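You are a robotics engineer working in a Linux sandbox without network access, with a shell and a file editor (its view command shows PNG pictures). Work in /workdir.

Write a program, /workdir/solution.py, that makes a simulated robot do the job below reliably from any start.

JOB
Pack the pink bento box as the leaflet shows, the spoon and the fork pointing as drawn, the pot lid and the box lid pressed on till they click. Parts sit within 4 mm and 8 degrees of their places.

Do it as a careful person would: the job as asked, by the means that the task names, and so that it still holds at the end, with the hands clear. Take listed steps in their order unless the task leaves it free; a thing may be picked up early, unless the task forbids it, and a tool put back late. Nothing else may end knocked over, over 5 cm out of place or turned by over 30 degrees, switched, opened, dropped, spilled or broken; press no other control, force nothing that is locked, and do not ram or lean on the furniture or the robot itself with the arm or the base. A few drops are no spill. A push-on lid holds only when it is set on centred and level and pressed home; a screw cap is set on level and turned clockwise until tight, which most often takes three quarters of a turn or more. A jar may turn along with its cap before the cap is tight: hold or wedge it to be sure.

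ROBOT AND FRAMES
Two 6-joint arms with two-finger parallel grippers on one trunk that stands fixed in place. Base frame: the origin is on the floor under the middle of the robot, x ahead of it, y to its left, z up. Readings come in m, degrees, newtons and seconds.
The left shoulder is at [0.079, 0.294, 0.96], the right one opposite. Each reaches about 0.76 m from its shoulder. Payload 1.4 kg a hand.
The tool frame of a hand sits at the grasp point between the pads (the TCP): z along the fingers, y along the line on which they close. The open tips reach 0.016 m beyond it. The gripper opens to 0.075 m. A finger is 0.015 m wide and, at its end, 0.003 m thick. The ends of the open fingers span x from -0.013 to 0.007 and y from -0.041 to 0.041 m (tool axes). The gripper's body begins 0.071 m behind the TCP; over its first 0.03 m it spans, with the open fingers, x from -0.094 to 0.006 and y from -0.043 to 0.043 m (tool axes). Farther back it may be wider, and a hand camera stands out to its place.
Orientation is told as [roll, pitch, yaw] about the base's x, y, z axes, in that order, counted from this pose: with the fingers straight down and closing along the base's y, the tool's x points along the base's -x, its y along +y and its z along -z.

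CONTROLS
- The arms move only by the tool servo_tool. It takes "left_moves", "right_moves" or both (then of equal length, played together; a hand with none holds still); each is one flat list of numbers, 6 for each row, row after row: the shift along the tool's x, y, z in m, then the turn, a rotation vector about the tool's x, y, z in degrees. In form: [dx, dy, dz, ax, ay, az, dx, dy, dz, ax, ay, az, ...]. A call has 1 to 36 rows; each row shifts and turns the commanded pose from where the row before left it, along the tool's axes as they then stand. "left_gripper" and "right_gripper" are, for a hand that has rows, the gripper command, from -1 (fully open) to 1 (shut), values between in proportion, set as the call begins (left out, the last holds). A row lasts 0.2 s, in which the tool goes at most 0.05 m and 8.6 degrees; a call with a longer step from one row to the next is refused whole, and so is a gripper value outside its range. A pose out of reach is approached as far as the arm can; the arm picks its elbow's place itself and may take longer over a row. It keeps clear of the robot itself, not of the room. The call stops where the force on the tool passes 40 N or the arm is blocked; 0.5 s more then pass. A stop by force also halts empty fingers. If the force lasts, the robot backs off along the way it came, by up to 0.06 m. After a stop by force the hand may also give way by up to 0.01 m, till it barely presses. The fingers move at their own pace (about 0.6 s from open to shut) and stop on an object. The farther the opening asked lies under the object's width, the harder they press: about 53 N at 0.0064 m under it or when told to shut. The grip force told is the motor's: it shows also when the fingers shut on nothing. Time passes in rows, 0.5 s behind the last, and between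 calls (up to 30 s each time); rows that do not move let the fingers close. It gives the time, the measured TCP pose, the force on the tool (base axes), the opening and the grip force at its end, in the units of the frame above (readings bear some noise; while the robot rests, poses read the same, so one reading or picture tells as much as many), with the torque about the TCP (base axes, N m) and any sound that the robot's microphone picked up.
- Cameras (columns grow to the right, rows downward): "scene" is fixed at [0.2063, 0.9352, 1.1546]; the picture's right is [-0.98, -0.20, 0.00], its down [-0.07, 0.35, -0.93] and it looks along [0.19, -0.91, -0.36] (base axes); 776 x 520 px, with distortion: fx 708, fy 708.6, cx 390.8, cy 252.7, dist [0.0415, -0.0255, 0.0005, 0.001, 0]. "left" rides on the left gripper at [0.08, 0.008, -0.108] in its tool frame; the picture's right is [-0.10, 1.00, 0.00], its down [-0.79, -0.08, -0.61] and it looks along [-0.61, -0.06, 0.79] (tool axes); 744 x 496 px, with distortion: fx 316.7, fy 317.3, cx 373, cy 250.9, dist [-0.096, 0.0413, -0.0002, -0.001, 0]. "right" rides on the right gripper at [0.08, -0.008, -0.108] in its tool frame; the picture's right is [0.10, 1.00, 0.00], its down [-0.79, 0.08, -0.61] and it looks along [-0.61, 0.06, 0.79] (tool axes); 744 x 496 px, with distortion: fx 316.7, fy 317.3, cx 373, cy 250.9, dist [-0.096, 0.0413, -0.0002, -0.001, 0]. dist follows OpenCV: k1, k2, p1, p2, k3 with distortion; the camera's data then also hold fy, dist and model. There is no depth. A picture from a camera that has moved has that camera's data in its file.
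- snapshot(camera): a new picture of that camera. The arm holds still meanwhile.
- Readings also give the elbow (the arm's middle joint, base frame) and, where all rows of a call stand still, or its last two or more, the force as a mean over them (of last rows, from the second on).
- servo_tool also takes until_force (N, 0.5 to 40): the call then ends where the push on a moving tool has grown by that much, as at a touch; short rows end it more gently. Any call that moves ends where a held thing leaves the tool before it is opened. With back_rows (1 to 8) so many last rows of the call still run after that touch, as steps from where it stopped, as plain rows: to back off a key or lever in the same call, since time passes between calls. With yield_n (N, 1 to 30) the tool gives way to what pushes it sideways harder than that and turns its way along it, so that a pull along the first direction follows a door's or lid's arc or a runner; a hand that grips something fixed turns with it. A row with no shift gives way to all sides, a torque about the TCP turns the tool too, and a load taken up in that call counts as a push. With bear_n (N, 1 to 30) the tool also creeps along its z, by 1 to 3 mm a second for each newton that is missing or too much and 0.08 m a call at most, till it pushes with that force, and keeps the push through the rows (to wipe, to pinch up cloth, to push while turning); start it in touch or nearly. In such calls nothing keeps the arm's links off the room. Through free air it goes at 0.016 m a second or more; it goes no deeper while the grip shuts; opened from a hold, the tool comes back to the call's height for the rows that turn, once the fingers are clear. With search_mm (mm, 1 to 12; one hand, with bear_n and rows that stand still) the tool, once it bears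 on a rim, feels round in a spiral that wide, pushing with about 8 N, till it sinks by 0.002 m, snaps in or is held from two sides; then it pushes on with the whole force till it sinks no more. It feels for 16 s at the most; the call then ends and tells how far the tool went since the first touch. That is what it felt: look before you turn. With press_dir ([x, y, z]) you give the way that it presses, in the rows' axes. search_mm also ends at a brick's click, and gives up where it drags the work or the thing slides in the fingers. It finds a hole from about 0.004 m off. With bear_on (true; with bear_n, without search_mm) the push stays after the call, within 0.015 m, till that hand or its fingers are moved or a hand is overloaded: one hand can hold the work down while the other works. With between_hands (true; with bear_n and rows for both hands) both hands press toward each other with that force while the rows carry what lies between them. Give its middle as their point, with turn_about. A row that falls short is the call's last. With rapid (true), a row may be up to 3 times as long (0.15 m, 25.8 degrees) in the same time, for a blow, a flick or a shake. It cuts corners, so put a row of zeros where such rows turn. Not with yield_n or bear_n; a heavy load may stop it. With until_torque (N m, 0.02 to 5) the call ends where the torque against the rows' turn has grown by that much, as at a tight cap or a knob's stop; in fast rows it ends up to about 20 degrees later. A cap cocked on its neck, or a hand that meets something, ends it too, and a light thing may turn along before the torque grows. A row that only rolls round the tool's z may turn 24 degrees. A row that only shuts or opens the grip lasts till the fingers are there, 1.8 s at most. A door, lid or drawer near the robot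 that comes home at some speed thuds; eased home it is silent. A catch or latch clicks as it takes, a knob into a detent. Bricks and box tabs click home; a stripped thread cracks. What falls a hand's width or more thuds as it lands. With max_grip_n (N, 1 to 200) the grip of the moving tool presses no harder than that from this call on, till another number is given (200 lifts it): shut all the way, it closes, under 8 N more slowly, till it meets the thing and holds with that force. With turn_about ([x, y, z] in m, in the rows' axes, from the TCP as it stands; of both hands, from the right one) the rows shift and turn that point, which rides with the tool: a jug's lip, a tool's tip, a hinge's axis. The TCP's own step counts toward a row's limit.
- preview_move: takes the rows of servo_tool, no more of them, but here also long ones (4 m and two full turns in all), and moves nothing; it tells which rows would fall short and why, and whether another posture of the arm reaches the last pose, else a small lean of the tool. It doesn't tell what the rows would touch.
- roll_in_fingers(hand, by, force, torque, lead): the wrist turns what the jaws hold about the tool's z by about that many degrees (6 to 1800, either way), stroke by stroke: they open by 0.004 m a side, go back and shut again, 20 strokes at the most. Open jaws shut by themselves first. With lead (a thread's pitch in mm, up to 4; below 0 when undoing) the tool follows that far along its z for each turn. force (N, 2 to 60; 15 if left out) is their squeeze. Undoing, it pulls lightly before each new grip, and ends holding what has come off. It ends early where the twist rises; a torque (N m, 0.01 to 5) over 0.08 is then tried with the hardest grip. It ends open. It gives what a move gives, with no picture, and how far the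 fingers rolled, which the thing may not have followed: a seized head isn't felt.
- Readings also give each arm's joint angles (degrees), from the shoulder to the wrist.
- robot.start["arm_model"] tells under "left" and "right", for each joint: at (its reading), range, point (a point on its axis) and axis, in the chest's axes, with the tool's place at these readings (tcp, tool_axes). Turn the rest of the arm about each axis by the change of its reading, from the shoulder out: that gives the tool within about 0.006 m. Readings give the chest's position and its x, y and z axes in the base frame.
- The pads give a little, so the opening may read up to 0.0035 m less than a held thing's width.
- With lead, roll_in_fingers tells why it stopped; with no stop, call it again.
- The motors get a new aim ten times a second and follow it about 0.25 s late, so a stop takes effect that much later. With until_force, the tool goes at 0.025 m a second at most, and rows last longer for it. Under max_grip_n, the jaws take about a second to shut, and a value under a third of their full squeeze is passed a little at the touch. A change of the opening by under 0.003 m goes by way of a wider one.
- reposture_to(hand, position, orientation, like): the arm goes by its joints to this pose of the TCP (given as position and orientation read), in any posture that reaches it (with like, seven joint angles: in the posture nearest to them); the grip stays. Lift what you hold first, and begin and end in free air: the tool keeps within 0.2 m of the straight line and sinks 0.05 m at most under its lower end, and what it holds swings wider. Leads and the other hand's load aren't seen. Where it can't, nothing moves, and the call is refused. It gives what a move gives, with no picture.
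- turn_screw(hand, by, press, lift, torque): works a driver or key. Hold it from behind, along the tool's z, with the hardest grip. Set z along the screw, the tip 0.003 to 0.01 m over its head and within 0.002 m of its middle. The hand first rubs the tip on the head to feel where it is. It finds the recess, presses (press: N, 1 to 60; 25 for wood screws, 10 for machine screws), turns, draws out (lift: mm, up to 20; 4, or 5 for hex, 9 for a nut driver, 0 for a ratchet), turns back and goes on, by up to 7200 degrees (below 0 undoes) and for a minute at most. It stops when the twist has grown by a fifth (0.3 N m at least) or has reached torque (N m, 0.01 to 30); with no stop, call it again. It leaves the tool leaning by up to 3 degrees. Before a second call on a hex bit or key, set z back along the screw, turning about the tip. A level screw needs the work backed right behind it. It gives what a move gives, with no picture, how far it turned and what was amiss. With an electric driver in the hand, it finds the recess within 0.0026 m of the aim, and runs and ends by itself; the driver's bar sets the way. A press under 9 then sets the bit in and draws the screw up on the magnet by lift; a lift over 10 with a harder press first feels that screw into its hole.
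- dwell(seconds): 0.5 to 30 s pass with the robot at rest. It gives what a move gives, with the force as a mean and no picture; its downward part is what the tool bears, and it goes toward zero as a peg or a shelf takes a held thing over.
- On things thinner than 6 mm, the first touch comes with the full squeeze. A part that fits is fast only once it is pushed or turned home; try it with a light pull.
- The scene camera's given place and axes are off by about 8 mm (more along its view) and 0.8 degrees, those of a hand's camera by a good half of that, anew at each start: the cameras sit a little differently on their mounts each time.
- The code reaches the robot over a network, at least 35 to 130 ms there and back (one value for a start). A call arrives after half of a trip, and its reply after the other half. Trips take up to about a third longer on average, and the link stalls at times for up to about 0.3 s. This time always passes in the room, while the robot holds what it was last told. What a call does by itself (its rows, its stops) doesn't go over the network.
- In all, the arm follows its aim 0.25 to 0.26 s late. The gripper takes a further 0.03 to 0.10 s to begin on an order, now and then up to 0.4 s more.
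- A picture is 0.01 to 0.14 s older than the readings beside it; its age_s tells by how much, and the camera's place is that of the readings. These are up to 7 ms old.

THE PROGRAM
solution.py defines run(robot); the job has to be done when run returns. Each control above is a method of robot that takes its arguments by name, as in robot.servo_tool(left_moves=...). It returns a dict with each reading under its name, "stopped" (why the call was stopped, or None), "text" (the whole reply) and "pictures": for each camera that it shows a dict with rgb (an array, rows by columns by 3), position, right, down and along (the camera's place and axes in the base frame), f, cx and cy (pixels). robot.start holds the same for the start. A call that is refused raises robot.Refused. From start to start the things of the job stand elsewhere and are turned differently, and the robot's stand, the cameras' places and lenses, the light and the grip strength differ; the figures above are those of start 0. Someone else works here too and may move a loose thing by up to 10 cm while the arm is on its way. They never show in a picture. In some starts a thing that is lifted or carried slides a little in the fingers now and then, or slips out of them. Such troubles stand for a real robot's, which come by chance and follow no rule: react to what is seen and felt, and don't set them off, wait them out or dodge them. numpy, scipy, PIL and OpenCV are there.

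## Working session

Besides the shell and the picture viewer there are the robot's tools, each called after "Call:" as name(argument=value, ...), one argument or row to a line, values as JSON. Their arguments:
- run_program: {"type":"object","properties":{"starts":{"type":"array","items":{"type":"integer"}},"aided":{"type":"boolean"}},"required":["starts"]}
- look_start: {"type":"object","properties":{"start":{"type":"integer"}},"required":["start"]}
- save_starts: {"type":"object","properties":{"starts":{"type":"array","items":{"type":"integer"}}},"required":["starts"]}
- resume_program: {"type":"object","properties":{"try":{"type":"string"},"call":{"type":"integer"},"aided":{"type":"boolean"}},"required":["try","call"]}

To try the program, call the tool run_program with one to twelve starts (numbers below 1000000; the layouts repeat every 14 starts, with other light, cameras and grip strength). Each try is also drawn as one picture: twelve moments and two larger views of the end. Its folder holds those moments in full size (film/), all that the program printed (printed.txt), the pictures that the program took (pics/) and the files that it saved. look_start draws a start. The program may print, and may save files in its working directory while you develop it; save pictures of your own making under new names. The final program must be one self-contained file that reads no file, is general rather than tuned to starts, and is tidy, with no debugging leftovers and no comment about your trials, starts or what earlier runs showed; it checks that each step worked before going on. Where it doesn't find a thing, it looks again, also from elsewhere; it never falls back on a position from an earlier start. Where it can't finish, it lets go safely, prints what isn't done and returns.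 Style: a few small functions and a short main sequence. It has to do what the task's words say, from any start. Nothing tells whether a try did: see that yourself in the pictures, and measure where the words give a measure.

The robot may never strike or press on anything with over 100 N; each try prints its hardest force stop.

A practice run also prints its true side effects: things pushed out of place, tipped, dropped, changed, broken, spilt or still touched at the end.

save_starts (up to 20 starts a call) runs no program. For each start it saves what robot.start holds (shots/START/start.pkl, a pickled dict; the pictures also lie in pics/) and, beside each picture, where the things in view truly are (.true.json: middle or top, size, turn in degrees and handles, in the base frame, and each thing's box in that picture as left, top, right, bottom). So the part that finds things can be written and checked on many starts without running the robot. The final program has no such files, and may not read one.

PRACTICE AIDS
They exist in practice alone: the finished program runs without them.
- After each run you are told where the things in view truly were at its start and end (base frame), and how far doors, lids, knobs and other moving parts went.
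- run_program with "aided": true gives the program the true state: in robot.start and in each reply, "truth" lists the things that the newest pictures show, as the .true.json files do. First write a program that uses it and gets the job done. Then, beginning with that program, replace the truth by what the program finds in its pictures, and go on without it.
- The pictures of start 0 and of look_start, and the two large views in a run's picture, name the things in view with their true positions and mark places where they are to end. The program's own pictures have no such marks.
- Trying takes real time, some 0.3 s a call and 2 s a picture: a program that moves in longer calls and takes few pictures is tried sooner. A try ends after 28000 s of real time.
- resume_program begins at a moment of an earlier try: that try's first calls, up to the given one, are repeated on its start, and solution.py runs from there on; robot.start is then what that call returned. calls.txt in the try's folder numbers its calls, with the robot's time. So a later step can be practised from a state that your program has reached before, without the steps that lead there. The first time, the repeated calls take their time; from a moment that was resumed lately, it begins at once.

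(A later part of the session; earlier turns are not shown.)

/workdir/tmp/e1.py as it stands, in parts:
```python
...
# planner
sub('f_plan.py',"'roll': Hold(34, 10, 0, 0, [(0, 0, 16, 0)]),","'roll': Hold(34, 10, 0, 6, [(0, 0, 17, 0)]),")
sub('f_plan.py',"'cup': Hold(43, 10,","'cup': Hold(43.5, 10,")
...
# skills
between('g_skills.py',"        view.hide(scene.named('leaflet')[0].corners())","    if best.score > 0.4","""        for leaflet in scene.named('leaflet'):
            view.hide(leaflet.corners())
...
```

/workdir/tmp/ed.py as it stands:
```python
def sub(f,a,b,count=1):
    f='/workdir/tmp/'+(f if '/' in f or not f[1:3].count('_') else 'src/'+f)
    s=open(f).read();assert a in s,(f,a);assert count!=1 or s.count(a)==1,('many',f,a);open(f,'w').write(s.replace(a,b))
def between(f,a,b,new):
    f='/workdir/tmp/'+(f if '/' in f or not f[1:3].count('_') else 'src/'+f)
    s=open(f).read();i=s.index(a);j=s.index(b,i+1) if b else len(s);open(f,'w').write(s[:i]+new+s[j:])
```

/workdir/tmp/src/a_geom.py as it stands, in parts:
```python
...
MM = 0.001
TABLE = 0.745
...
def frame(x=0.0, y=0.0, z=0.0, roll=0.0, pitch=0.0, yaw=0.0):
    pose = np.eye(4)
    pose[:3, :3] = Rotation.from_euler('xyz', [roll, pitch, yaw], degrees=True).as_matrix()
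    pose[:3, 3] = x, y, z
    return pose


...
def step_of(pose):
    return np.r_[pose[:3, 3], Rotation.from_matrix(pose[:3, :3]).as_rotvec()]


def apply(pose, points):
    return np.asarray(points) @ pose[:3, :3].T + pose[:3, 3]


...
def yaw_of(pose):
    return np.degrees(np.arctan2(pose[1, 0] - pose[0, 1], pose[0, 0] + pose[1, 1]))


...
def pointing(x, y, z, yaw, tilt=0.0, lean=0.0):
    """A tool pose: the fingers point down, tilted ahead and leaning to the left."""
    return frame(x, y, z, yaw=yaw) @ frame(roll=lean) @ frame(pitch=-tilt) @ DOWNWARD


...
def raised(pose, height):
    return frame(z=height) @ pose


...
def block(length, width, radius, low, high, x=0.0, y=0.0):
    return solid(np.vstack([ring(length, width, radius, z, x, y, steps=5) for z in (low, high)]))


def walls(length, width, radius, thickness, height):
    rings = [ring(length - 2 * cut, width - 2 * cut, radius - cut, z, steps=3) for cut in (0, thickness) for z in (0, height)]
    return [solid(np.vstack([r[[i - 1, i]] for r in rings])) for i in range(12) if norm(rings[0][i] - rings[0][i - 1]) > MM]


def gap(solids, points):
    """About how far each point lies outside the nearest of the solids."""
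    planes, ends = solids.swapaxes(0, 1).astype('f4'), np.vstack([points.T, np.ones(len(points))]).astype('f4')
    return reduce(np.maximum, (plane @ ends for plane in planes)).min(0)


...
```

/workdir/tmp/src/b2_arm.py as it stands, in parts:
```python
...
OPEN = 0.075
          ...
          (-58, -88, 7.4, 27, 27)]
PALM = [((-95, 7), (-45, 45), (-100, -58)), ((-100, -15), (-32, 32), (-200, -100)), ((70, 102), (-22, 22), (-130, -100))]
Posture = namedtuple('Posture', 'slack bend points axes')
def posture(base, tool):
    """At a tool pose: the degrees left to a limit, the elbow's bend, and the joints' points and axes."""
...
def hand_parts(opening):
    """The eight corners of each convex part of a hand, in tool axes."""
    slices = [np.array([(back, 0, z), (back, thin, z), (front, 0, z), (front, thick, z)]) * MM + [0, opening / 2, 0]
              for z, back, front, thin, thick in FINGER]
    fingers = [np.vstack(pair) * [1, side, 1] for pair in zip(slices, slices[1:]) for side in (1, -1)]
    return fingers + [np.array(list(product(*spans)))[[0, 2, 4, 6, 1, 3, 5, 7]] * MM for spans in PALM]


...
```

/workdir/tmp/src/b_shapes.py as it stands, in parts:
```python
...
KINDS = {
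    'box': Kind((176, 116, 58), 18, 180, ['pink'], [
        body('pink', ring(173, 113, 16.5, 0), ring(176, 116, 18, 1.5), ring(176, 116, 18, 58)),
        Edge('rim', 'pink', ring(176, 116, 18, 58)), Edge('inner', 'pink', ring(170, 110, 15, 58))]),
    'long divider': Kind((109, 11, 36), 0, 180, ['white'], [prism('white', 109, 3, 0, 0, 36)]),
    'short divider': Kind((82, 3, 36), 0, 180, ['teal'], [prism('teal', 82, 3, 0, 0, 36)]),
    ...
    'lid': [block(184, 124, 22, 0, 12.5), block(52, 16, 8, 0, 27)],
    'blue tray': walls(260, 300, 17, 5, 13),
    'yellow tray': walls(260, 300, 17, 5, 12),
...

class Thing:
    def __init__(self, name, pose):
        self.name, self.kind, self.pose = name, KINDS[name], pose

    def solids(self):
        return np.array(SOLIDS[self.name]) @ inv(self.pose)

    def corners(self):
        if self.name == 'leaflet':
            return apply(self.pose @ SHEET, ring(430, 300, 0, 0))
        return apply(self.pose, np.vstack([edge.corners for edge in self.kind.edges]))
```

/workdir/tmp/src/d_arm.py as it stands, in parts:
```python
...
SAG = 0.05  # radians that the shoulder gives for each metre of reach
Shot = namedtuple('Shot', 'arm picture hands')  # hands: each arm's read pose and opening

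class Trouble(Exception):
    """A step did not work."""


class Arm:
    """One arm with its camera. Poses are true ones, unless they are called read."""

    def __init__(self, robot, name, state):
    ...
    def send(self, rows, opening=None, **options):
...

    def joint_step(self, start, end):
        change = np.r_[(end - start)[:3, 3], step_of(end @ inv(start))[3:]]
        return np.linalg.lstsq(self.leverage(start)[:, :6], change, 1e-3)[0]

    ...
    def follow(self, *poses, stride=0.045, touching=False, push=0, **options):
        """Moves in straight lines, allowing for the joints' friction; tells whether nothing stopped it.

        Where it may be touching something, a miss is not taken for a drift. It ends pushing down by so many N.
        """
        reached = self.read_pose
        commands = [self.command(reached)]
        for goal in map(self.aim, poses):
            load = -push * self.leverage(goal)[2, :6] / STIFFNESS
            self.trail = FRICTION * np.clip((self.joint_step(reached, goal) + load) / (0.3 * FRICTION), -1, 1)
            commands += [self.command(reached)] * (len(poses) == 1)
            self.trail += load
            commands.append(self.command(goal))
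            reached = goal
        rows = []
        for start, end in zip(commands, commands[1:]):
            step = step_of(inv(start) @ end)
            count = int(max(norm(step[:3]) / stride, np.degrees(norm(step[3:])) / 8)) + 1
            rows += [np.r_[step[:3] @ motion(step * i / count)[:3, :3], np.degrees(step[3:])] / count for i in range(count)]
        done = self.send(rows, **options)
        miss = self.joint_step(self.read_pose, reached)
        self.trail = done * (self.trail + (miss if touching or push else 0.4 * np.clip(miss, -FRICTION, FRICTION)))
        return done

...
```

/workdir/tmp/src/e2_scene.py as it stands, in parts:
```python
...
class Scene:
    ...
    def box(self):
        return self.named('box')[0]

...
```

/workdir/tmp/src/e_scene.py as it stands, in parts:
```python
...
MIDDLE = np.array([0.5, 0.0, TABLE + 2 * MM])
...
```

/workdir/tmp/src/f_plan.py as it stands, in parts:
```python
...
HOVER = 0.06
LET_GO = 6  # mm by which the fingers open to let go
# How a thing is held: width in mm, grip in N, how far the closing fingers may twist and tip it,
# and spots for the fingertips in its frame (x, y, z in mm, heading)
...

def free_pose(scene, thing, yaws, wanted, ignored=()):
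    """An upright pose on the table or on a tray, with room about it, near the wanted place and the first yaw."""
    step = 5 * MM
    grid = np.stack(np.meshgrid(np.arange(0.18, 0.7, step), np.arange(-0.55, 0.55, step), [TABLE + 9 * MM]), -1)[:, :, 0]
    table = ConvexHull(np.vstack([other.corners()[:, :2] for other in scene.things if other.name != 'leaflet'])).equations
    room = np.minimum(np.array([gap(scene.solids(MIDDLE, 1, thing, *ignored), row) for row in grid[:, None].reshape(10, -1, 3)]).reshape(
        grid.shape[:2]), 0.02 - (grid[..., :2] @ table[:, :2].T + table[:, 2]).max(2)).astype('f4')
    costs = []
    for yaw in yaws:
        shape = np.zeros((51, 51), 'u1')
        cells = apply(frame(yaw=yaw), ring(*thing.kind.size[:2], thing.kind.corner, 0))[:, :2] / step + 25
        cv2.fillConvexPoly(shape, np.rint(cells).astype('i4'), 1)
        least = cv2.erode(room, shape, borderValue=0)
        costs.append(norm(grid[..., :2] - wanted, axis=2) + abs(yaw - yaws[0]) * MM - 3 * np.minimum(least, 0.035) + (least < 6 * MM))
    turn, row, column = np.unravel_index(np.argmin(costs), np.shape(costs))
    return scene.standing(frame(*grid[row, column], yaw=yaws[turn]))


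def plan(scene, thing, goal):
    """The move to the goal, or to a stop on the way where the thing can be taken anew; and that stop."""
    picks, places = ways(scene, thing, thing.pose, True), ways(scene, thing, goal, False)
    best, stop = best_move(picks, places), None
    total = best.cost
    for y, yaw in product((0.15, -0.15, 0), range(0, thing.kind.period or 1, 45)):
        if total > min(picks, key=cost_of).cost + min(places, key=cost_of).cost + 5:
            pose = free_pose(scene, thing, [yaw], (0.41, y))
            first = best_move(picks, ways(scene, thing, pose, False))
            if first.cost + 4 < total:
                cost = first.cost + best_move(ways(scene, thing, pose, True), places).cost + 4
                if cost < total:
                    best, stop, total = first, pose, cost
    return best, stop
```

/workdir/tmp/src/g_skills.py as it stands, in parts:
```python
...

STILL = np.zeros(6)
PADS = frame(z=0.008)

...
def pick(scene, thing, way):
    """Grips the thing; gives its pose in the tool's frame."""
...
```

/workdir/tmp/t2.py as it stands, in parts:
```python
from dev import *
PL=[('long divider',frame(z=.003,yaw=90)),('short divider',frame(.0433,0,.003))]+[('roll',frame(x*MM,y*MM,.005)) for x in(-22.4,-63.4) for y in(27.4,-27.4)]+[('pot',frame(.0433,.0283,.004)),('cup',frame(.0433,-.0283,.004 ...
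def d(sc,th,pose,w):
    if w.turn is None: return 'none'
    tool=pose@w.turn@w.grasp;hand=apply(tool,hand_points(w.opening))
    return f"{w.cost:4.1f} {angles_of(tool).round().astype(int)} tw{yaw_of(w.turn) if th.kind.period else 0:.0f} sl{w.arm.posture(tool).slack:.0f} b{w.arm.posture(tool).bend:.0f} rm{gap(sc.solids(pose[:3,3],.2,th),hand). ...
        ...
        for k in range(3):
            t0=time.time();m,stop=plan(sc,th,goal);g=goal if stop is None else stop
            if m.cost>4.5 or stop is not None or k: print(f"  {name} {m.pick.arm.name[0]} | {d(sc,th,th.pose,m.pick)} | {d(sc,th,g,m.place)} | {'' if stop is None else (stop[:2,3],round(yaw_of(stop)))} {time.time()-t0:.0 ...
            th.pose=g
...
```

View /workdir/tmp/m0.png

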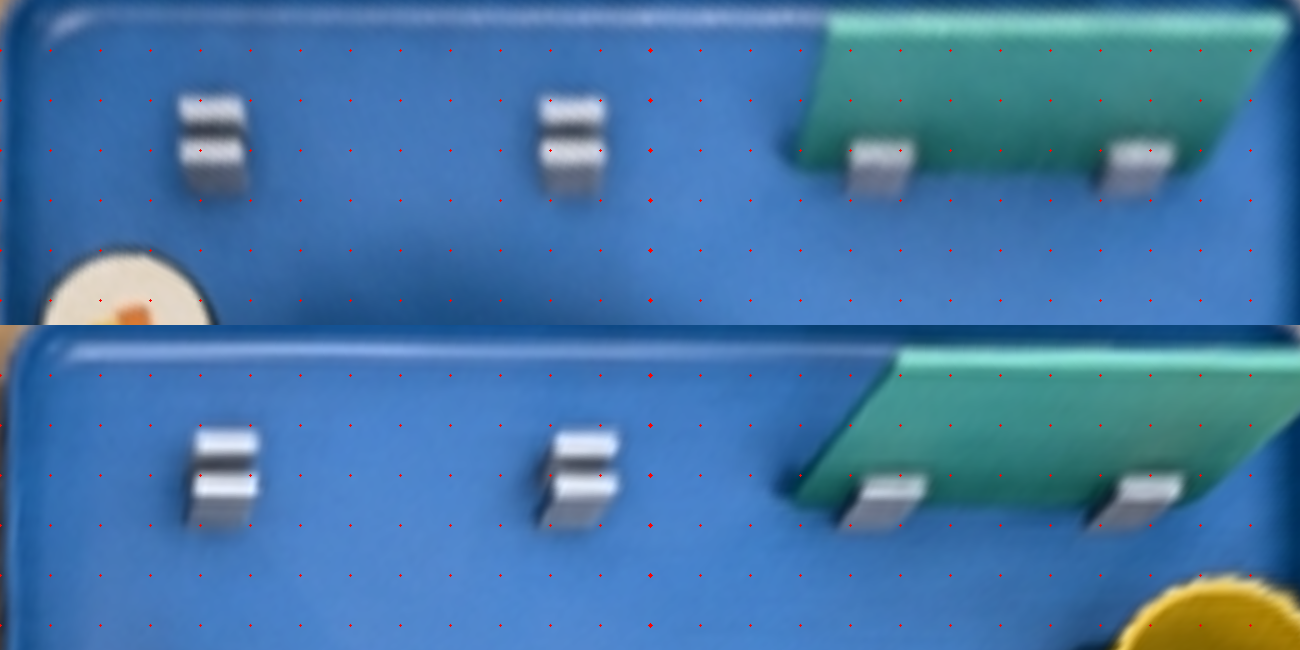

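```bash
cd /workdir/tmp; export OMP_NUM_THREADS=1 OPENBLAS_NUM_THREADS=1; cat > e2.py <<'E'
from ed import *
sub('b_shapes.py',"    'blue tray': walls(260, 300, 17, 5, 13),","    'blue tray': walls(260, 300, 17, 5, 13) + [block(12, 12, 0, 0, 14, x * side, 115 * side)\n                                               for x, side in product((-86, -16, 45, 94), (1, -1))],")
between('b_shapes.py','class Thing:','    def solids(self)','''class Thing:
    """A thing and its pose. What rests in the box moves with the box."""

    def __init__(self, name, pose):
        self.name, self.kind, self.box, self.place = name, KINDS[name], None, pose
        self.tried = []  # tool poses at which gripping it failed
        self.shifts = 0

    @property
    def pose(self):
        return self.box.pose @ self.place if self.box else self.place

    @pose.setter
    def pose(self, pose):
        self.place = inv(self.box.pose) @ pose if self.box else pose

    def rest_in(self, box):
        self.box, self.pose = box, self.pose

''')
between('b2_arm.py','@cache',None,'''@cache
def hand_points(opening, shut):
    """Points along the edges of a hand's parts, and where its fingertips pass as they shut that far."""
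    ends = [(0, 4), (1, 5), (2, 6), (3, 7), (0, 2), (1, 3), (4, 6), (5, 7)]
    edges = [np.linspace(part[a], part[b], 14 if i < 4 and a % 2 and a + 4 == b else 5)
             for i, part in enumerate(hand_parts(opening)) for a, b in ends]
    return np.vstack(edges + [np.linspace(tip[a], tip[a + 4], 5) for width in np.arange(shut + 3 * MM, opening, 4 * MM)
                              for tip in hand_parts(width)[:2] for a in (0, 2)])
''')
# arm
sub('d_arm.py','''            count = int(max(norm(step[:3]) / stride, np.degrees(norm(step[3:])) / 8)) + 1
''','''            unbending = abs(np.log((posture(self.base, start).bend + 5) / (posture(self.base, end).bend + 5)))
            count = int(max(norm(step[:3]) / stride, np.degrees(norm(step[3:])) / 8, unbending / 0.08)) + 1
''')
sub('d_arm.py','''        done = self.send(rows, **options)
''','''        done = self.send(rows, **options)
        if done and abs(self.joint_step(self.read_pose, reached)[:3]).max() > 0.025 and not (touching or push):
            self.come_to_rest()
''')
sub('d_arm.py','''    def joint_step(''','''    def come_to_rest(self):
        for _ in range(5):
            before = self.read_pose
            if not self.send([STILL]) or norm((self.read_pose - before)[:3, 3]) < 1.5 * MM:
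                return

    def joint_step(''')
sub('d_arm.py','Shot = named','STILL = np.zeros(6)\nShot = named')
sub('d_arm.py','''    """A step did not work."""
''','''    """A step did not work."""


class Blocked(Trouble):
    """A thing that is still held did not get to its place."""
''')
sub('g_skills.py','STILL = np.zeros(6)\n','')
# planner
between('f_plan.py','# How a thing is held','def free_pose','''# Where the fingertips go in a thing's frame and how wide it is there (mm), their heading, and what that costs
Spot = namedtuple('Spot', 'x y z width heading cost', defaults=(0, 0))
# The grip in N, and by how many degrees the closing fingers may twist and tip the thing
Hold = namedtuple('Hold', 'force twist tip spots')
HANDLE = [Spot(0, 0, 2.5, 14), Spot(38, 0, 2.5, 14, cost=3)]
HOLDS = {
    'box': Hold(40, 0, 0, [spot for side in (1, -1) for spot in (Spot(15, 56.5 * side, 44, 3), Spot(86.5 * side, 15, 44, 3, 90))]),
    'long divider': Hold(40, 50, 7, [Spot(-27, 0, 22, 3)]),
    'short divider': Hold(40, 10, 7, [Spot(0, 0, 22, 3)]),
    'roll': Hold(10, 0, 6, [Spot(0, 0, 17, 34)]),
    'pot': Hold(15, 0, 0, [Spot(0, 0, 9, 32)]),
    'cup': Hold(10, 0, 0, [Spot(0, 0, 11, 43.5)]),
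    'pot lid': Hold(20, 0, 0, [Spot(0, 0, 4, 33.5)]),
    'tomato': Hold(8, 0, 0, [Spot(0, 0, 7.5, 27)]),
    'deck': Hold(40, 0, 7, [Spot(0, 0, 5, 6)]),
    'fork': Hold(25, 30, 7, HANDLE + [Spot(-33, 0, 2, 22, cost=4)]),
    'spoon': Hold(25, 30, 7, HANDLE + [Spot(-43, 0, 2, 26, cost=4)]),
    'lid': Hold(40, 10, 7, [Spot(0, 0, 14.5, 16)]),
}
# A way to hold a thing that is at a given pose: the tool goes to pose @ turn @ grasp
Way = namedtuple('Way', 'cost arm grasp width turn opening')
Move = namedtuple('Move', 'cost pick place')


def cost_of(option):
    return option.cost


def grasps(name):
    """Tool poses in the thing's frame, each with the frame of its spot, the width there, and its cost."""
    for spot, back, tilt in product(HOLDS[name].spots, (0, 180), range(0, 61, 5)):
        if KINDS[name].period or not back:
            height = spot.z + 4 * np.cos(np.radians(tilt)) + 6.8 * np.sin(np.radians(tilt))
            pivot = frame(yaw=back) @ frame(spot.x * MM, spot.y * MM, height * MM)
            grasp = pivot @ pointing(0, 0, 0, spot.heading, tilt) @ frame(z=-0.012)
            yield grasp, pivot, spot.width * MM, spot.cost + ((tilt - 18) / 25) ** 2


@cache
def turns(name, picking):
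    """The turns of a thing that do no harm, each with its cost and how much wider the hand opens, the cheapest first."""
    hold, (length, *_), period = HOLDS[name], KINDS[name].size, KINDS[name].period
    tips = {0, hold.tip, -hold.tip}
    if not period:
        options = [(abs(roll) / 6, frame(z=length * MM / 2 * np.radians(abs(roll)), roll=roll, yaw=yaw), 0)
                   for yaw, roll in product(range(0, 360, 10), tips)]
    elif picking:
        options = [(4 * (yaw / (hold.twist + 1)) ** 2 + abs(yaw) / 10 + abs(roll) / 4, frame(roll=roll, yaw=yaw), abs(yaw) * 0.6)
                   for yaw, roll in product(range(-hold.twist, hold.twist + 1, 10), tips)]
    else:
        options = [(0, frame(yaw=yaw), 0) for yaw in range(0, 360, 360 if name == 'box' else period)]
    margins = [(0, 22, 0), (2, 8, 0)] if picking else [(0, LET_GO, 0)]
    margins += [(7, 8, 2.8), (7, 8, -2.8)] * (picking and period == 360)
    return sorted(((cost + extra, turn @ frame(y=aside * MM), (wider + margin) * MM)
                   for (cost, turn, wider), (extra, margin, aside) in product(options, margins)), key=lambda item: item[0])


def strain(arm, tool, points, solids, care):
    """How awkward a tool pose is: near the joints' limits, near other things, or unsteady with a straight arm."""
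    slack, bend, *_ = arm.posture(tool)
    if slack < 2 or arm.posture(raised(tool, HOVER)).slack < 0:
        return np.inf
    hand = apply(tool, points)
    room = min(gap(solids, hand).min(), hand[points[:, 2] < -0.04, 2].min() - TABLE - 4 * MM) / MM
    return ((max(20 - slack, 0) / 9) ** 2 + 2 / slack + care * (max(80 - bend, 0) / 25) ** 2
            + (max(8 - room, 0) / 4) ** 2 + 3 * max(-room, 0) + 15 * (room < -0.7))


def ways(scene, thing, pose, picking):
    """For each arm and grasp, the best way to pick the thing up from the pose, or to set it down there."""
    solids, result = scene.solids(pose[:3, 3], 0.2, thing), []
    for arm, (grasp, pivot, width, cost) in product(scene.arms, grasps(thing.name)):
        best = Way(np.inf, arm, grasp, width, None, None)
        for extra, turn, wider in turns(thing.name, picking):
            if cost + extra + 0.05 >= best.cost:
                break
            turn, opening = pivot @ turn @ inv(pivot) if picking else turn, min(width + wider, OPEN)
            tool = pose @ turn @ grasp
            total = cost + extra + strain(arm, tool, hand_points(opening, width), solids, 0.2 if picking else 1)
            if picking and total < best.cost:
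                total += 3 * sum(norm(step_of(inv(tool) @ tried) / np.repeat([0.02, 0.25], 3)) < 1 for tried in thing.tried)
                if thing.kind.period and abs(yaw_of(turn)) > 5:
                    total += 6 * (gap(solids, apply(pose @ turn @ inv(thing.pose), thing.corners())).min() < 2 * MM)
            best = min(best, Way(total, arm, grasp, width, turn, opening), key=cost_of)
        result.append(best)
    return result


def best_move(picks, places):
    return min((Move(pick.cost + place.cost, pick, place) for pick, place in zip(picks, places)), key=cost_of)


''')
sub('f_plan.py','''    room = np.minimum(np.array([gap(scene.solids(MIDDLE, 1, thing, *ignored), row) for row in grid[:, None].reshape(10, -1, 3)]).reshape(
        grid.shape[:2]), 0.02 - (grid[..., :2] @ table[:, :2].T + table[:, 2]).max(2)).astype('f4')
''','''    room = gap(scene.solids(MIDDLE, 1, thing, *ignored), grid.reshape(-1, 3)).reshape(grid.shape[:2])
    room = np.minimum(room, 0.02 - (grid[..., :2] @ table[:, :2].T + table[:, 2]).max(2)).astype('f4')
''')
sub('t2.py','hand_points(w.opening)','hand_points(w.opening,w.width)');sub('t2.py',"('tomato',frame(.0433,-.0283,.012))","('tomato',frame(.0433,-.0283,.018))");sub('t2.py','tw{yaw','w{w.width*1e3:.0f}+{(w.opening-w.width)*1e3:.0f} x{w.grasp[0,3]*1e3:.0f} tw{yaw')
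sub('t2.py',"pl);","pl);") if 0 else None
E
python e2.py; (python t2.py 0 2 4 6 8 10 12 > a.txt & python t2.py 1 3 5 7 9 11 13 > b.txt; wait); cat a.txt b.txt
```

```text
layout 0 box to [ 0.43 -0.05] 180 0
  roll l |  0.5 [-57  35   0] w34+22 x-7 tw0 sl54 b78 rm8 |  4.0 [10 35  6] w34+6 x-7 tw0 sl31 b47 rm5 |  5s
  tomato l |  0.4 [-24  10   0] w27+22 x-2 tw0 sl38 b54 rm32 |  5.5 [-90  10   0] w27+6 x-2 tw0 sl39 b61 rm-0 |  3s
  spoon r |  4.1 [81 25  0] w26+22 x48 tw0 sl39 b119 rm8 |  6.4 [ 0 25  0] w26+6 x48 tw0 sl56 b102 rm2 |  14s
  total 53
layout 2 box to [ 0.42 -0.05] 180 0
  long divider l |  1.0 [-6 35  0] w3+22 x-34 tw0 sl27 b43 rm22 |  3.5 [-90  35   0] w3+6 x-34 tw0 sl58 b80 rm1 |  2s
  tomato l |  0.5 [-19  15   0] w27+22 x-3 tw0 sl27 b43 rm14 |  5.7 [-90  15   0] w27+6 x-3 tw0 sl47 b71 rm-0 |  2s
  total 42
layout 4 box to [0.42 0.05] 180 0
  long divider l | 13.2 [-33  50   7] w3+52 x-36 tw50 sl17 b33 rm26 |  1.7 [-45  50   0] w3+6 x-36 tw180 sl21 b137 rm17 | (array([0.41, 0.16]), 135) 9s
  long divider l |  0.0 [-45  20   0] w3+22 x31 tw0 sl49 b109 rm15 |  0.0 [-90  20   0] w3+6 x31 tw180 sl51 b82 rm8 |  2s
  short divider l |  2.3 [-90  20   7] w3+22 x-4 tw0 sl25 b43 rm12 |  3.2 [ 0 20  0] w3+6 x-4 tw180 sl61 b92 rm1 |  1s
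  roll l |  1.9 [ 2  5 -6] w34+22 x-1 tw0 sl52 b86 rm5 |  4.1 [ 0  5 -6] w34+6 x-1 tw0 sl36 b53 rm3 |  13s
  tomato l |  1.0 [-29  30   0] w27+22 x-6 tw0 sl20 b36 rm18 |  6.3 [-90  30   0] w27+6 x-6 tw0 sl56 b101 rm-1 |  2s
  fork r |  3.2 [-10  20   0] w14+8 x-4 tw0 sl37 b53 rm4 |  0.1 [90 20  0] w14+6 x-4 tw0 sl42 b96 rm43 | (array([ 0.41, -0.16]), 90) 52s
  fork l |  1.1 [-90  30   0] w14+22 x6 tw0 sl18 b34 rm8 |  2.2 [ 0 30  0] w14+6 x6 tw0 sl60 b98 rm2 |  8s
  total 119
layout 6 box to [ 0.41 -0.05] 180 0
  tomato l |  1.5 [26 25  0] w27+22 x-5 tw0 sl36 b52 rm4 |  6.1 [-80  25   0] w27+6 x-5 tw0 sl65 b87 rm-1 |  2s
  fork r |  2.6 [-1 20  0] w14+8 x4 tw0 sl41 b57 rm6 |  1.9 [ 0 20  0] w14+6 x4 tw0 sl53 b80 rm2 |  5s
  spoon r | 12.3 [-148    5    0] w14+40 x-37 tw30 sl7 b113 rm11 |  5.9 [0 5 0] w14+6 x-37 tw0 sl33 b60 rm2 |  28s
  total 60
layout 8 box to [0.4 0. ] 180 0
  tomato r |  1.2 [85  5  0] w27+22 x-1 tw0 sl18 b34 rm7 |  5.6 [-40   5   0] w27+6 x-1 tw0 sl29 b67 rm-0 |  3s
  fork r |  1.9 [-81  15   0] w14+22 x-3 tw0 sl19 b139 rm3 |  0.3 [-90  15   0] w14+6 x-3 tw0 sl16 b105 rm26 | (array([ 0.39, -0.26]), -90) 36s
  fork r |  0.2 [90 25  0] w14+22 x5 tw0 sl23 b106 rm19 |  2.1 [ 0 25  0] w14+6 x5 tw0 sl52 b73 rm2 |  4s
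  total 79
layout 10 box to [0.41 0.  ] 180 0
  pot lid r |  3.7 [96 20  0] w34+8 x-4 tw0 sl57 b101 rm3 |  1.5 [90 20  0] w34+6 x-4 tw0 sl59 b91 rm3 |  3s
  tomato l |  0.5 [-18  25   0] w27+22 x-5 tw0 sl32 b48 rm11 |  6.1 [-90  25   0] w27+6 x-5 tw0 sl63 b95 rm-1 |  2s
  total 44
layout 12 box to [ 0.41 -0.01] 180 0
  pot l | 124.5 [ 1 60  0] w32+22 x-10 tw0 sl15 b31 rm-1 | 98.6 [-80  60   0] w32+6 x-10 tw0 sl42 b116 rm-1 |  4s
  tomato l |  0.2 [-12  10   0] w27+22 x-2 tw0 sl46 b67 rm38 |  4.9 [ 0 10  0] w27+6 x-2 tw0 sl46 b78 rm-0 |  1s
  total 38
layout 1 box to [0.41 0.05] 180 0
  box l |  0.3 [-52  30   0] w3+22 x-87 tw0 sl62 b78 rm54 |  0.6 [ 0 30  0] w3+6 x-87 tw0 sl50 b66 rm48 | (array([0.46, 0.08]), 90) 2s
  box l |  0.1 [-90  25   0] w3+22 x-10 tw0 sl54 b88 rm28 |  0.2 [ 0 25  0] w3+6 x-10 tw0 sl54 b73 rm44 |  0s
  long divider l |  5.4 [56 45 -7] w3+28 x-35 tw-10 sl18 b34 rm5 |  1.2 [ 0 45  0] w3+6 x-35 tw0 sl25 b133 rm16 | (array([0.41, 0.16]), 0) 7s
  long divider l |  0.0 [ 0 20  0] w3+22 x-31 tw0 sl49 b109 rm20 |  0.0 [-90  20   0] w3+6 x-31 tw0 sl54 b86 rm8 |  1s
  short divider l |  2.3 [-90  20   7] w3+22 x-4 tw0 sl25 b43 rm10 | 31.6 [ 0 20  0] w3+6 x-4 tw180 sl49 b95 rm-3 |  0s
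  pot l |  4.5 [-39  20   0] w32+8 x-4 tw0 sl19 b133 rm2 |  1.2 [-90  20   0] w32+6 x-4 tw0 sl60 b89 rm4 |  2s
  tomato l |  0.1 [-66  10   0] w27+22 x-2 tw0 sl44 b88 rm42 |  4.9 [ 0 10  0] w27+6 x-2 tw0 sl53 b90 rm-0 |  3s
  total 61
layout 3 box to [ 0.42 -0.05] 180 0
  long divider l | 10.1 [-59  45   7] w3+46 x-35 tw40 sl21 b37 rm18 |  1.2 [ 0 45  0] w3+6 x-35 tw0 sl50 b93 rm8 | (array([ 0.42, -0.03]), 0) 12s
  long divider r |  0.1 [ 0 20  0] w3+22 x-31 tw0 sl59 b86 rm8 |  0.0 [90 20  0] w3+6 x-31 tw180 sl52 b84 rm8 |  1s
  tomato r |  0.3 [75 15  0] w27+22 x-3 tw0 sl47 b111 rm6 |  5.6 [ 0 15  0] w27+6 x-3 tw0 sl53 b83 rm-0 |  3s
  fork r |  6.2 [21 35  0] w14+8 x7 tw0 sl14 b30 rm2 |  2.4 [ 0 35  0] w14+6 x7 tw0 sl62 b93 rm2 |  8s
  total 53
layout 5 box to [ 0.45 -0.05] 180 0
  short divider l |  8.8 [-80  45   7] w3+28 x-8 tw10 sl13 b29 rm13 |  2.5 [ 0 45  0] w3+6 x-8 tw180 sl50 b85 rm3 |  0s
  roll l |  0.5 [-34  35   0] w34+22 x-7 tw0 sl59 b78 rm33 |  5.3 [10 35  6] w34+6 x-7 tw0 sl20 b36 rm5 |  3s
  cup l |  1.7 [-5 45  0] w44+22 x-8 tw0 sl26 b42 rm10 |  1.2 [-100   45    0] w44+6 x-8 tw0 sl43 b100 rm12 | (array([0.37, 0.03]), 0) 7s
  cup r |  0.4 [110  25   0] w44+22 x-5 tw0 sl48 b75 rm6 |  1.3 [100  25   0] w44+6 x-5 tw0 sl49 b80 rm4 |  2s
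  tomato l |  2.0 [-3 45  0] w27+22 x-8 tw0 sl18 b34 rm18 |  7.9 [20 45  0] w27+6 x-8 tw0 sl42 b77 rm-1 |  2s
  total 46
layout 7 box to [ 0.4  -0.07] 180 0
  roll l |  0.5 [-54  35   0] w34+22 x-7 tw0 sl60 b76 rm8 |  4.0 [10 35  6] w34+6 x-7 tw0 sl31 b47 rm5 |  6s
  pot l |  0.9 [4 5 0] w32+22 x-1 tw0 sl20 b122 rm5 |  0.3 [0 5 0] w32+6 x-1 tw0 sl48 b83 rm24 | (array([0.42, 0.16]), 0) 3s
  pot l |  0.1 [ 0 25  0] w32+22 x-5 tw0 sl50 b108 rm17 |  1.3 [-90  25   0] w32+6 x-5 tw0 sl51 b67 rm4 |  3s
  cup l |  1.8 [-3 45  0] w44+22 x-8 tw0 sl23 b39 rm13 |  1.2 [-100   45    0] w44+6 x-8 tw0 sl42 b90 rm27 | (array([0.41, 0.04]), 0) 7s
  cup r |  0.1 [70 25  0] w44+22 x-5 tw0 sl58 b74 rm10 |  1.3 [100  25   0] w44+6 x-5 tw0 sl51 b97 rm4 |  3s
  tomato l |  0.1 [-76  10   0] w27+22 x-2 tw0 sl46 b93 rm30 |  5.4 [-90  10   0] w27+6 x-2 tw0 sl40 b62 rm-0 |  2s
  total 57
layout 9 box to [ 0.42 -0.05] 180 0
  roll l |  1.9 [ 5 45  0] w34+22 x-8 tw0 sl19 b35 rm18 |  7.5 [30 45  0] w34+6 x-8 tw0 sl32 b48 rm-0 |  15s
  tomato l |  0.1 [33 10  0] w27+22 x-2 tw0 sl42 b116 rm25 |  5.3 [-90  10   0] w27+6 x-2 tw0 sl40 b64 rm-0 |  2s
  total 52
layout 11 box to [0.4 0. ] 180 0
  tomato l |  0.1 [-79  10   0] w27+22 x-2 tw0 sl44 b80 rm30 |  4.9 [ 0 10  0] w27+6 x-2 tw0 sl49 b82 rm-0 |  2s
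  total 43
layout 13 box to [0.4  0.01] 180 0
  cup r |  4.9 [159  20   0] w44+22 x-4 tw0 sl6 b77 rm2 |  2.8 [90 20  0] w44+6 x-4 tw0 sl56 b79 rm1 |  4s
  tomato l |  0.6 [-15  15   0] w27+22 x-3 tw0 sl23 b39 rm9 |  5.6 [-90  15   0] w27+6 x-3 tw0 sl54 b88 rm-0 |  3s
  spoon r |  0.6 [1 0 0] w14+22 x0 tw0 sl53 b105 rm9 |  1.5 [-90   0   0] w14+6 x0 tw0 sl12 b109 rm32 | (array([ 0.37, -0.19]), -90) 67s
  spoon r |  0.1 [90 20  0] w14+22 x4 tw0 sl39 b109 rm26 |  1.9 [ 0 20  0] w14+6 x4 tw0 sl53 b81 rm2 |  6s
  total 114
```

```bash
cd /workdir/tmp; export OMP_NUM_THREADS=1 OPENBLAS_NUM_THREADS=1; cat > e2.py <<'E'
from ed import *
sub('b2_arm.py',", ((70, 102), (-22, 22), (-130, -100))]","]\nCAMERA_BODY = frame(0.088, 0, -0.118, pitch=-37.6), ((-13, 13), (-22, 22), (-13, 13))")
sub('b2_arm.py',"    return fingers + [np.array(list(product(*spans)))[[0, 2, 4, 6, 1, 3, 5, 7]] * MM for spans in PALM]",
"    return fingers + [apply(pose, np.array(list(product(*spans)))[[0, 2, 4, 6, 1, 3, 5, 7]] * MM)\n                      for pose, spans in [*product([np.eye(4)], PALM), CAMERA_BODY]]")
sub('f_plan.py',"[Spot(0, 0, 9, 32)]","[Spot(0, 0, 9, 32), Spot(0, 0, 14, 32, cost=3)]")
between('f_plan.py','def grasps(','@cache','''@cache
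def grasps(name):
    """Tool poses in the thing's frame, each with its spot, the frame of that spot, and its tilt."""
    period, result = KINDS[name].period, []
    for spot, back, tilt in product(HOLDS[name].spots, (0, 180) if period else (0,), [*range(0, 51, 5), 53, 56, 58]):
        height = spot.z + 4 * np.cos(np.radians(tilt)) + 6.8 * np.sin(np.radians(tilt))
        pivot = frame(yaw=back * (period == 180)) @ frame(spot.x * MM, spot.y * MM, height * MM, yaw=back * (period == 360))
        result.append((pivot @ pointing(0, 0, 0, spot.heading, tilt) @ frame(z=-0.012), spot, pivot, tilt))
    return result


''')
between('f_plan.py','def ways(','def best_move','''def ways(scene, thing, pose, purpose, budget=np.inf):
    """For each arm and grasp, the best way to 'pick' the thing from the pose, or to 'stop' or 'place' it there."""
    solids, picking, result = scene.solids(pose[:3, 3], 0.2, thing), purpose == 'pick', []
    choices = list(product(scene.arms, grasps(thing.name)))
    for (arm, (grasp, spot, pivot, tilt)), limit in zip(choices, np.broadcast_to(budget, len(choices))):
        best = Way(np.inf, arm, grasp, spot.width * MM, None, None)
        cost = spot.cost * picking + ((tilt - 18) / 25) ** 2
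        if purpose == 'place':
            cost += np.inf if spot.cost else (max(tilt - 30, 0) / 7) ** 2
        for extra, turn, wider in turns(thing.name, picking):
            if cost + extra + 0.05 >= min(best.cost, limit):
                break
            turn, opening = pivot @ turn @ inv(pivot) if picking else turn, min(best.width + wider, OPEN)
            tool = pose @ turn @ grasp
            total = cost + extra + strain(arm, tool, hand_points(opening, best.width), solids, 0.2 if picking else 1)
            if picking and total < best.cost:
                total += 3 * sum(norm(step_of(inv(tool) @ tried) / np.repeat([0.02, 0.25], 3)) < 1 for tried in thing.tried)
                if thing.kind.period and abs(yaw_of(turn)) > 5:
                    total += 6 * (gap(solids, apply(pose @ turn @ inv(thing.pose), thing.corners())).min() < 2 * MM)
            best = min(best, best._replace(cost=total, turn=turn, opening=opening), key=cost_of)
        result.append(best)
    return result


''')
between('f_plan.py','def plan(',None,'''def plan(scene, thing, goal, purpose):
    """The move to the goal, or to a stop on the way where the thing can be taken anew; and that stop."""
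    picks, places = ways(scene, thing, thing.pose, 'pick'), ways(scene, thing, goal, purpose)
    pick_costs, place_costs = np.minimum([[way.cost for way in picks], [way.cost for way in places]], 999)
    best, stop = best_move(picks, places), None
    total = best.cost
    for y, yaw in product((0.15, -0.15, 0), range(0, thing.kind.period or 1, 45)):
        if total > pick_costs.min() + place_costs.min() + STOP_COST + 0.7:
            pose = free_pose(scene, thing, [yaw], (0.41, y))
            first = best_move(picks, ways(scene, thing, pose, 'stop', total - STOP_COST - place_costs.min() - pick_costs))
            if first.cost < np.inf:
                second = best_move(ways(scene, thing, pose, 'pick', total - STOP_COST - first.cost - place_costs), places)
                if first.cost + STOP_COST + second.cost < total:
                    best, stop, total = first, pose, first.cost + STOP_COST + second.cost
    return best, stop
''')
sub('f_plan.py',"LET_GO = 6","STOP_COST = 3.5\nLET_GO = 6")
sub('f_plan.py',"hand[points[:, 2] < -0.04, 2].min() - TABLE - 4 * MM)","hand[points[:, 2] < -0.04, 2].min() - TABLE)")
sub('t2.py',"plan(sc,th,goal)","plan(sc,th,goal,'place' if pl is not None else 'stop')");sub('t2.py',"m.cost>4.5 or","m.cost>4.5+4*(name=='tomato') or")
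E
python e2.py; (python t2.py 0 4 6 8 12 2 10 > a.txt & python t2.py 3 5 9 13 1 7 11 > b.txt; wait); cat a.txt b.txt | cut -c1-175
```

```text
layout 0 box to [ 0.43 -0.05] 180 0
  roll l |  0.5 [-57  35   0] w34+22 x-7 tw0 sl54 b78 rm8 |  4.5 [10 35  6] w34+6 x-7 tw0 sl31 b47 rm5 |  5s
  pot lid l |  1.7 [-30  40   0] w34+22 x-8 tw0 sl17 b33 rm16 |  4.6 [-90  40   0] w34+6 x-8 tw0 sl57 b83 rm3 |  2s
  spoon r |  3.3 [81 30  0] w14+22 x44 tw0 sl37 b121 rm9 |  0.3 [-45  30   0] w14+6 x44 tw0 sl36 b122 rm24 | (array([ 0.41, -0.3 ]), 135) 22s
  spoon r |  0.0 [-45  20   0] w14+22 x4 tw0 sl49 b109 rm40 |  1.9 [ 0 20  0] w14+6 x4 tw0 sl57 b87 rm2 |  6s
  total 67
layout 4 box to [0.42 0.05] 180 0
  long divider l | 13.2 [-33  50   7] w3+52 x-36 tw50 sl17 b33 rm27 |  1.7 [-45  50   0] w3+6 x-36 tw180 sl21 b137 rm17 | (array([0.41, 0.16]), 135) 4s
  long divider l |  0.0 [-45  20   0] w3+22 x31 tw0 sl49 b109 rm15 |  0.0 [-90  20   0] w3+6 x31 tw180 sl51 b82 rm8 |  2s
  short divider l |  2.3 [-90  20   7] w3+22 x-4 tw0 sl25 b43 rm12 |  3.2 [ 0 20  0] w3+6 x-4 tw180 sl61 b92 rm1 |  1s
  roll l |  1.9 [ 2  5 -6] w34+22 x-1 tw0 sl52 b86 rm5 |  4.1 [ 0  5 -6] w34+6 x-1 tw0 sl36 b53 rm3 |  10s
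  fork r |  3.2 [-10  20   0] w14+8 x-4 tw0 sl37 b53 rm4 |  0.1 [90 20  0] w14+6 x-4 tw0 sl42 b96 rm43 | (array([ 0.41, -0.16]), 90) 27s
  fork l |  1.1 [-90  30   0] w14+22 x6 tw0 sl18 b34 rm12 |  2.2 [ 0 30  0] w14+6 x6 tw0 sl60 b98 rm2 |  5s
  total 79
layout 6 box to [ 0.41 -0.05] 180 0
  fork r |  2.6 [-1 20  0] w14+8 x4 tw0 sl41 b57 rm6 |  1.9 [ 0 20  0] w14+6 x4 tw0 sl53 b80 rm2 |  7s
  spoon r | 12.5 [-148    0    0] w26+40 x-43 tw30 sl11 b115 rm17 |  0.6 [-45   0   0] w26+6 x-43 tw0 sl44 b81 rm14 | (array([ 0.41, -0.3 ]), 135) 15s
  spoon r |  0.0 [-45  20   0] w14+22 x4 tw0 sl49 b109 rm40 |  1.9 [ 0 20  0] w14+6 x4 tw0 sl59 b92 rm2 |  6s
  total 55
layout 8 box to [0.4 0. ] 180 0
  fork r |  1.9 [-81  15   0] w14+22 x-3 tw0 sl19 b139 rm3 |  0.3 [-90  15   0] w14+6 x-3 tw0 sl16 b105 rm26 | (array([ 0.39, -0.26]), -90) 7s
  fork r |  0.2 [90 25  0] w14+22 x5 tw0 sl23 b106 rm19 |  2.1 [ 0 25  0] w14+6 x5 tw0 sl52 b73 rm2 |  4s
  total 51
layout 12 box to [ 0.41 -0.01] 180 0
  pot l | 12.4 [-9 58  0] w32+22 x-10 tw0 sl9 b25 rm0 |  2.9 [30 58  0] w32+6 x-10 tw0 sl32 b120 rm19 | (array([0.41, 0.16]), 0) 5s
  pot l |  0.1 [ 0 25  0] w32+22 x-5 tw0 sl49 b109 rm20 |  1.0 [-90  25   0] w32+6 x-5 tw0 sl61 b81 rm4 |  2s
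  total 45
layout 2 box to [ 0.42 -0.05] 180 0
  long divider l |  1.0 [-6 35  0] w3+22 x-34 tw0 sl27 b43 rm22 |  4.0 [-90  35   0] w3+6 x-34 tw0 sl58 b80 rm1 |  1s
  pot lid l |  1.5 [-6 40  0] w34+22 x-8 tw0 sl20 b36 rm25 |  4.6 [-90  40   0] w34+6 x-8 tw0 sl58 b85 rm3 |  2s
  total 44
layout 10 box to [0.41 0.  ] 180 0
  pot lid r |  3.7 [96 20  0] w34+8 x-4 tw0 sl57 b101 rm3 |  1.5 [90 20  0] w34+6 x-4 tw0 sl59 b91 rm3 |  3s
  total 46
layout 3 box to [ 0.42 -0.05] 180 0
  long divider l | 10.1 [-59  45   7] w3+46 x-35 tw40 sl21 b37 rm18 |  1.2 [ 0 45  0] w3+6 x-35 tw0 sl50 b93 rm8 | (array([ 0.42, -0.03]), 0) 2s
  long divider r |  0.1 [ 0 20  0] w3+22 x-31 tw0 sl59 b86 rm8 |  0.0 [90 20  0] w3+6 x-31 tw180 sl52 b84 rm8 |  1s
  roll l |  0.5 [-18  35   0] w34+22 x-7 tw0 sl61 b77 rm24 |  4.3 [10 35  6] w34+6 x-7 tw0 sl33 b49 rm5 |  4s
  fork r |  6.2 [21 35  0] w14+8 x7 tw0 sl14 b30 rm2 |  2.9 [ 0 35  0] w14+6 x7 tw0 sl62 b93 rm2 |  7s
  total 46
layout 5 box to [ 0.45 -0.05] 180 0
  short divider l |  8.8 [-80  45   7] w3+28 x-8 tw10 sl13 b29 rm13 |  1.3 [-90  45   0] w3+6 x-8 tw180 sl51 b88 rm7 | (array([ 0.4 , -0.05]), 90) 2s
  short divider r |  0.1 [90 20  0] w3+22 x-4 tw0 sl54 b85 rm8 |  0.0 [ 0 20  0] w3+6 x-4 tw180 sl60 b87 rm18 |  1s
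  roll l |  0.5 [-66  35   0] w34+22 x-7 tw0 sl55 b74 rm48 |  4.2 [-10  35  -6] w34+6 x-7 tw0 sl34 b50 rm5 |  5s
  roll l |  0.5 [-34  35   0] w34+22 x-7 tw0 sl59 b78 rm33 |  5.8 [10 35  6] w34+6 x-7 tw0 sl20 b36 rm5 |  7s
  cup l |  1.7 [-5 45  0] w44+22 x-8 tw0 sl26 b42 rm10 |  1.2 [-100   45    0] w44+6 x-8 tw0 sl43 b100 rm12 | (array([0.37, 0.03]), 0) 3s
  cup r |  0.4 [110  25   0] w44+22 x-5 tw0 sl48 b75 rm6 |  1.3 [100  25   0] w44+6 x-5 tw0 sl49 b80 rm4 |  2s
  tomato l |  2.0 [-3 45  0] w27+22 x-8 tw0 sl18 b34 rm18 |  1.2 [-90  45   0] w27+6 x-8 tw0 sl46 b97 rm9 | (array([0.41, 0.03]), 0) 3s
  tomato r |  0.4 [90 10  0] w27+22 x-2 tw0 sl36 b52 rm8 |  5.2 [ 0 10  0] w27+6 x-2 tw0 sl43 b68 rm-0 |  2s
  total 54
layout 9 box to [ 0.42 -0.05] 180 0
  roll l |  1.9 [ 5 45  0] w34+22 x-8 tw0 sl19 b35 rm26 |  1.2 [20 45  0] w34+6 x-8 tw0 sl40 b118 rm25 | (array([0.42, 0.15]), 0) 5s
  roll r |  0.6 [50 30  0] w34+22 x-6 tw0 sl34 b50 rm20 |  2.6 [10 30  6] w34+6 x-6 tw0 sl66 b82 rm3 |  3s
  total 46
layout 13 box to [0.4  0.01] 180 0
  cup r |  4.9 [159  20   0] w44+22 x-4 tw0 sl6 b77 rm2 |  2.8 [90 20  0] w44+6 x-4 tw0 sl56 b79 rm1 |  5s
  spoon r |  0.1 [ 1 15  0] w14+22 x-3 tw0 sl32 b122 rm9 |  0.1 [90 15  0] w14+6 x-3 tw0 sl42 b108 rm32 | (array([ 0.37, -0.19]), 90) 19s
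  spoon l |  1.0 [-90  30   0] w14+22 x6 tw0 sl20 b36 rm8 |  2.2 [ 0 30  0] w14+6 x6 tw0 sl59 b80 rm2 |  3s
  total 67
layout 1 box to [0.41 0.05] 180 0
  box l |  0.3 [-52  30   0] w3+22 x-87 tw0 sl62 b78 rm54 |  0.6 [ 0 30  0] w3+6 x-87 tw0 sl50 b66 rm48 | (array([0.46, 0.08]), 90) 3s
  box l |  0.1 [-90  25   0] w3+22 x-10 tw0 sl54 b88 rm28 |  0.2 [ 0 25  0] w3+6 x-10 tw0 sl54 b73 rm44 |  0s
  long divider l |  4.7 [46 45  0] w3+34 x-35 tw-20 sl17 b33 rm11 |  1.2 [ 0 45  0] w3+6 x-35 tw0 sl25 b133 rm16 | (array([0.41, 0.16]), 0) 2s
  long divider l |  0.0 [ 0 20  0] w3+22 x-31 tw0 sl49 b109 rm20 |  0.0 [-90  20   0] w3+6 x-31 tw0 sl54 b86 rm8 |  1s
  short divider l |  2.3 [-90  20   7] w3+22 x-4 tw0 sl25 b43 rm10 | 31.6 [ 0 20  0] w3+6 x-4 tw180 sl49 b95 rm-3 |  0s
  pot l |  4.5 [-39  20   0] w32+8 x-4 tw0 sl19 b133 rm2 |  1.2 [-90  20   0] w32+6 x-4 tw0 sl60 b89 rm4 |  2s
  total 49
layout 7 box to [ 0.4  -0.07] 180 0
  roll l |  0.5 [-54  35   0] w34+22 x-7 tw0 sl60 b76 rm8 |  4.5 [10 35  6] w34+6 x-7 tw0 sl31 b47 rm5 |  3s
  pot l |  0.9 [4 5 0] w32+22 x-1 tw0 sl20 b122 rm5 |  0.3 [0 5 0] w32+6 x-1 tw0 sl48 b83 rm24 | (array([0.42, 0.16]), 0) 5s
  pot l |  0.1 [ 0 25  0] w32+22 x-5 tw0 sl50 b108 rm17 |  1.3 [-90  25   0] w32+6 x-5 tw0 sl51 b67 rm4 |  3s
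  cup l |  1.8 [-3 45  0] w44+22 x-8 tw0 sl23 b39 rm20 |  1.2 [-100   45    0] w44+6 x-8 tw0 sl42 b90 rm27 | (array([0.41, 0.04]), 0) 4s
  cup r |  0.1 [70 25  0] w44+22 x-5 tw0 sl58 b74 rm10 |  1.3 [100  25   0] w44+6 x-5 tw0 sl51 b97 rm4 |  2s
  total 53
layout 11 box to [0.4 0. ] 180 0
  total 56
```

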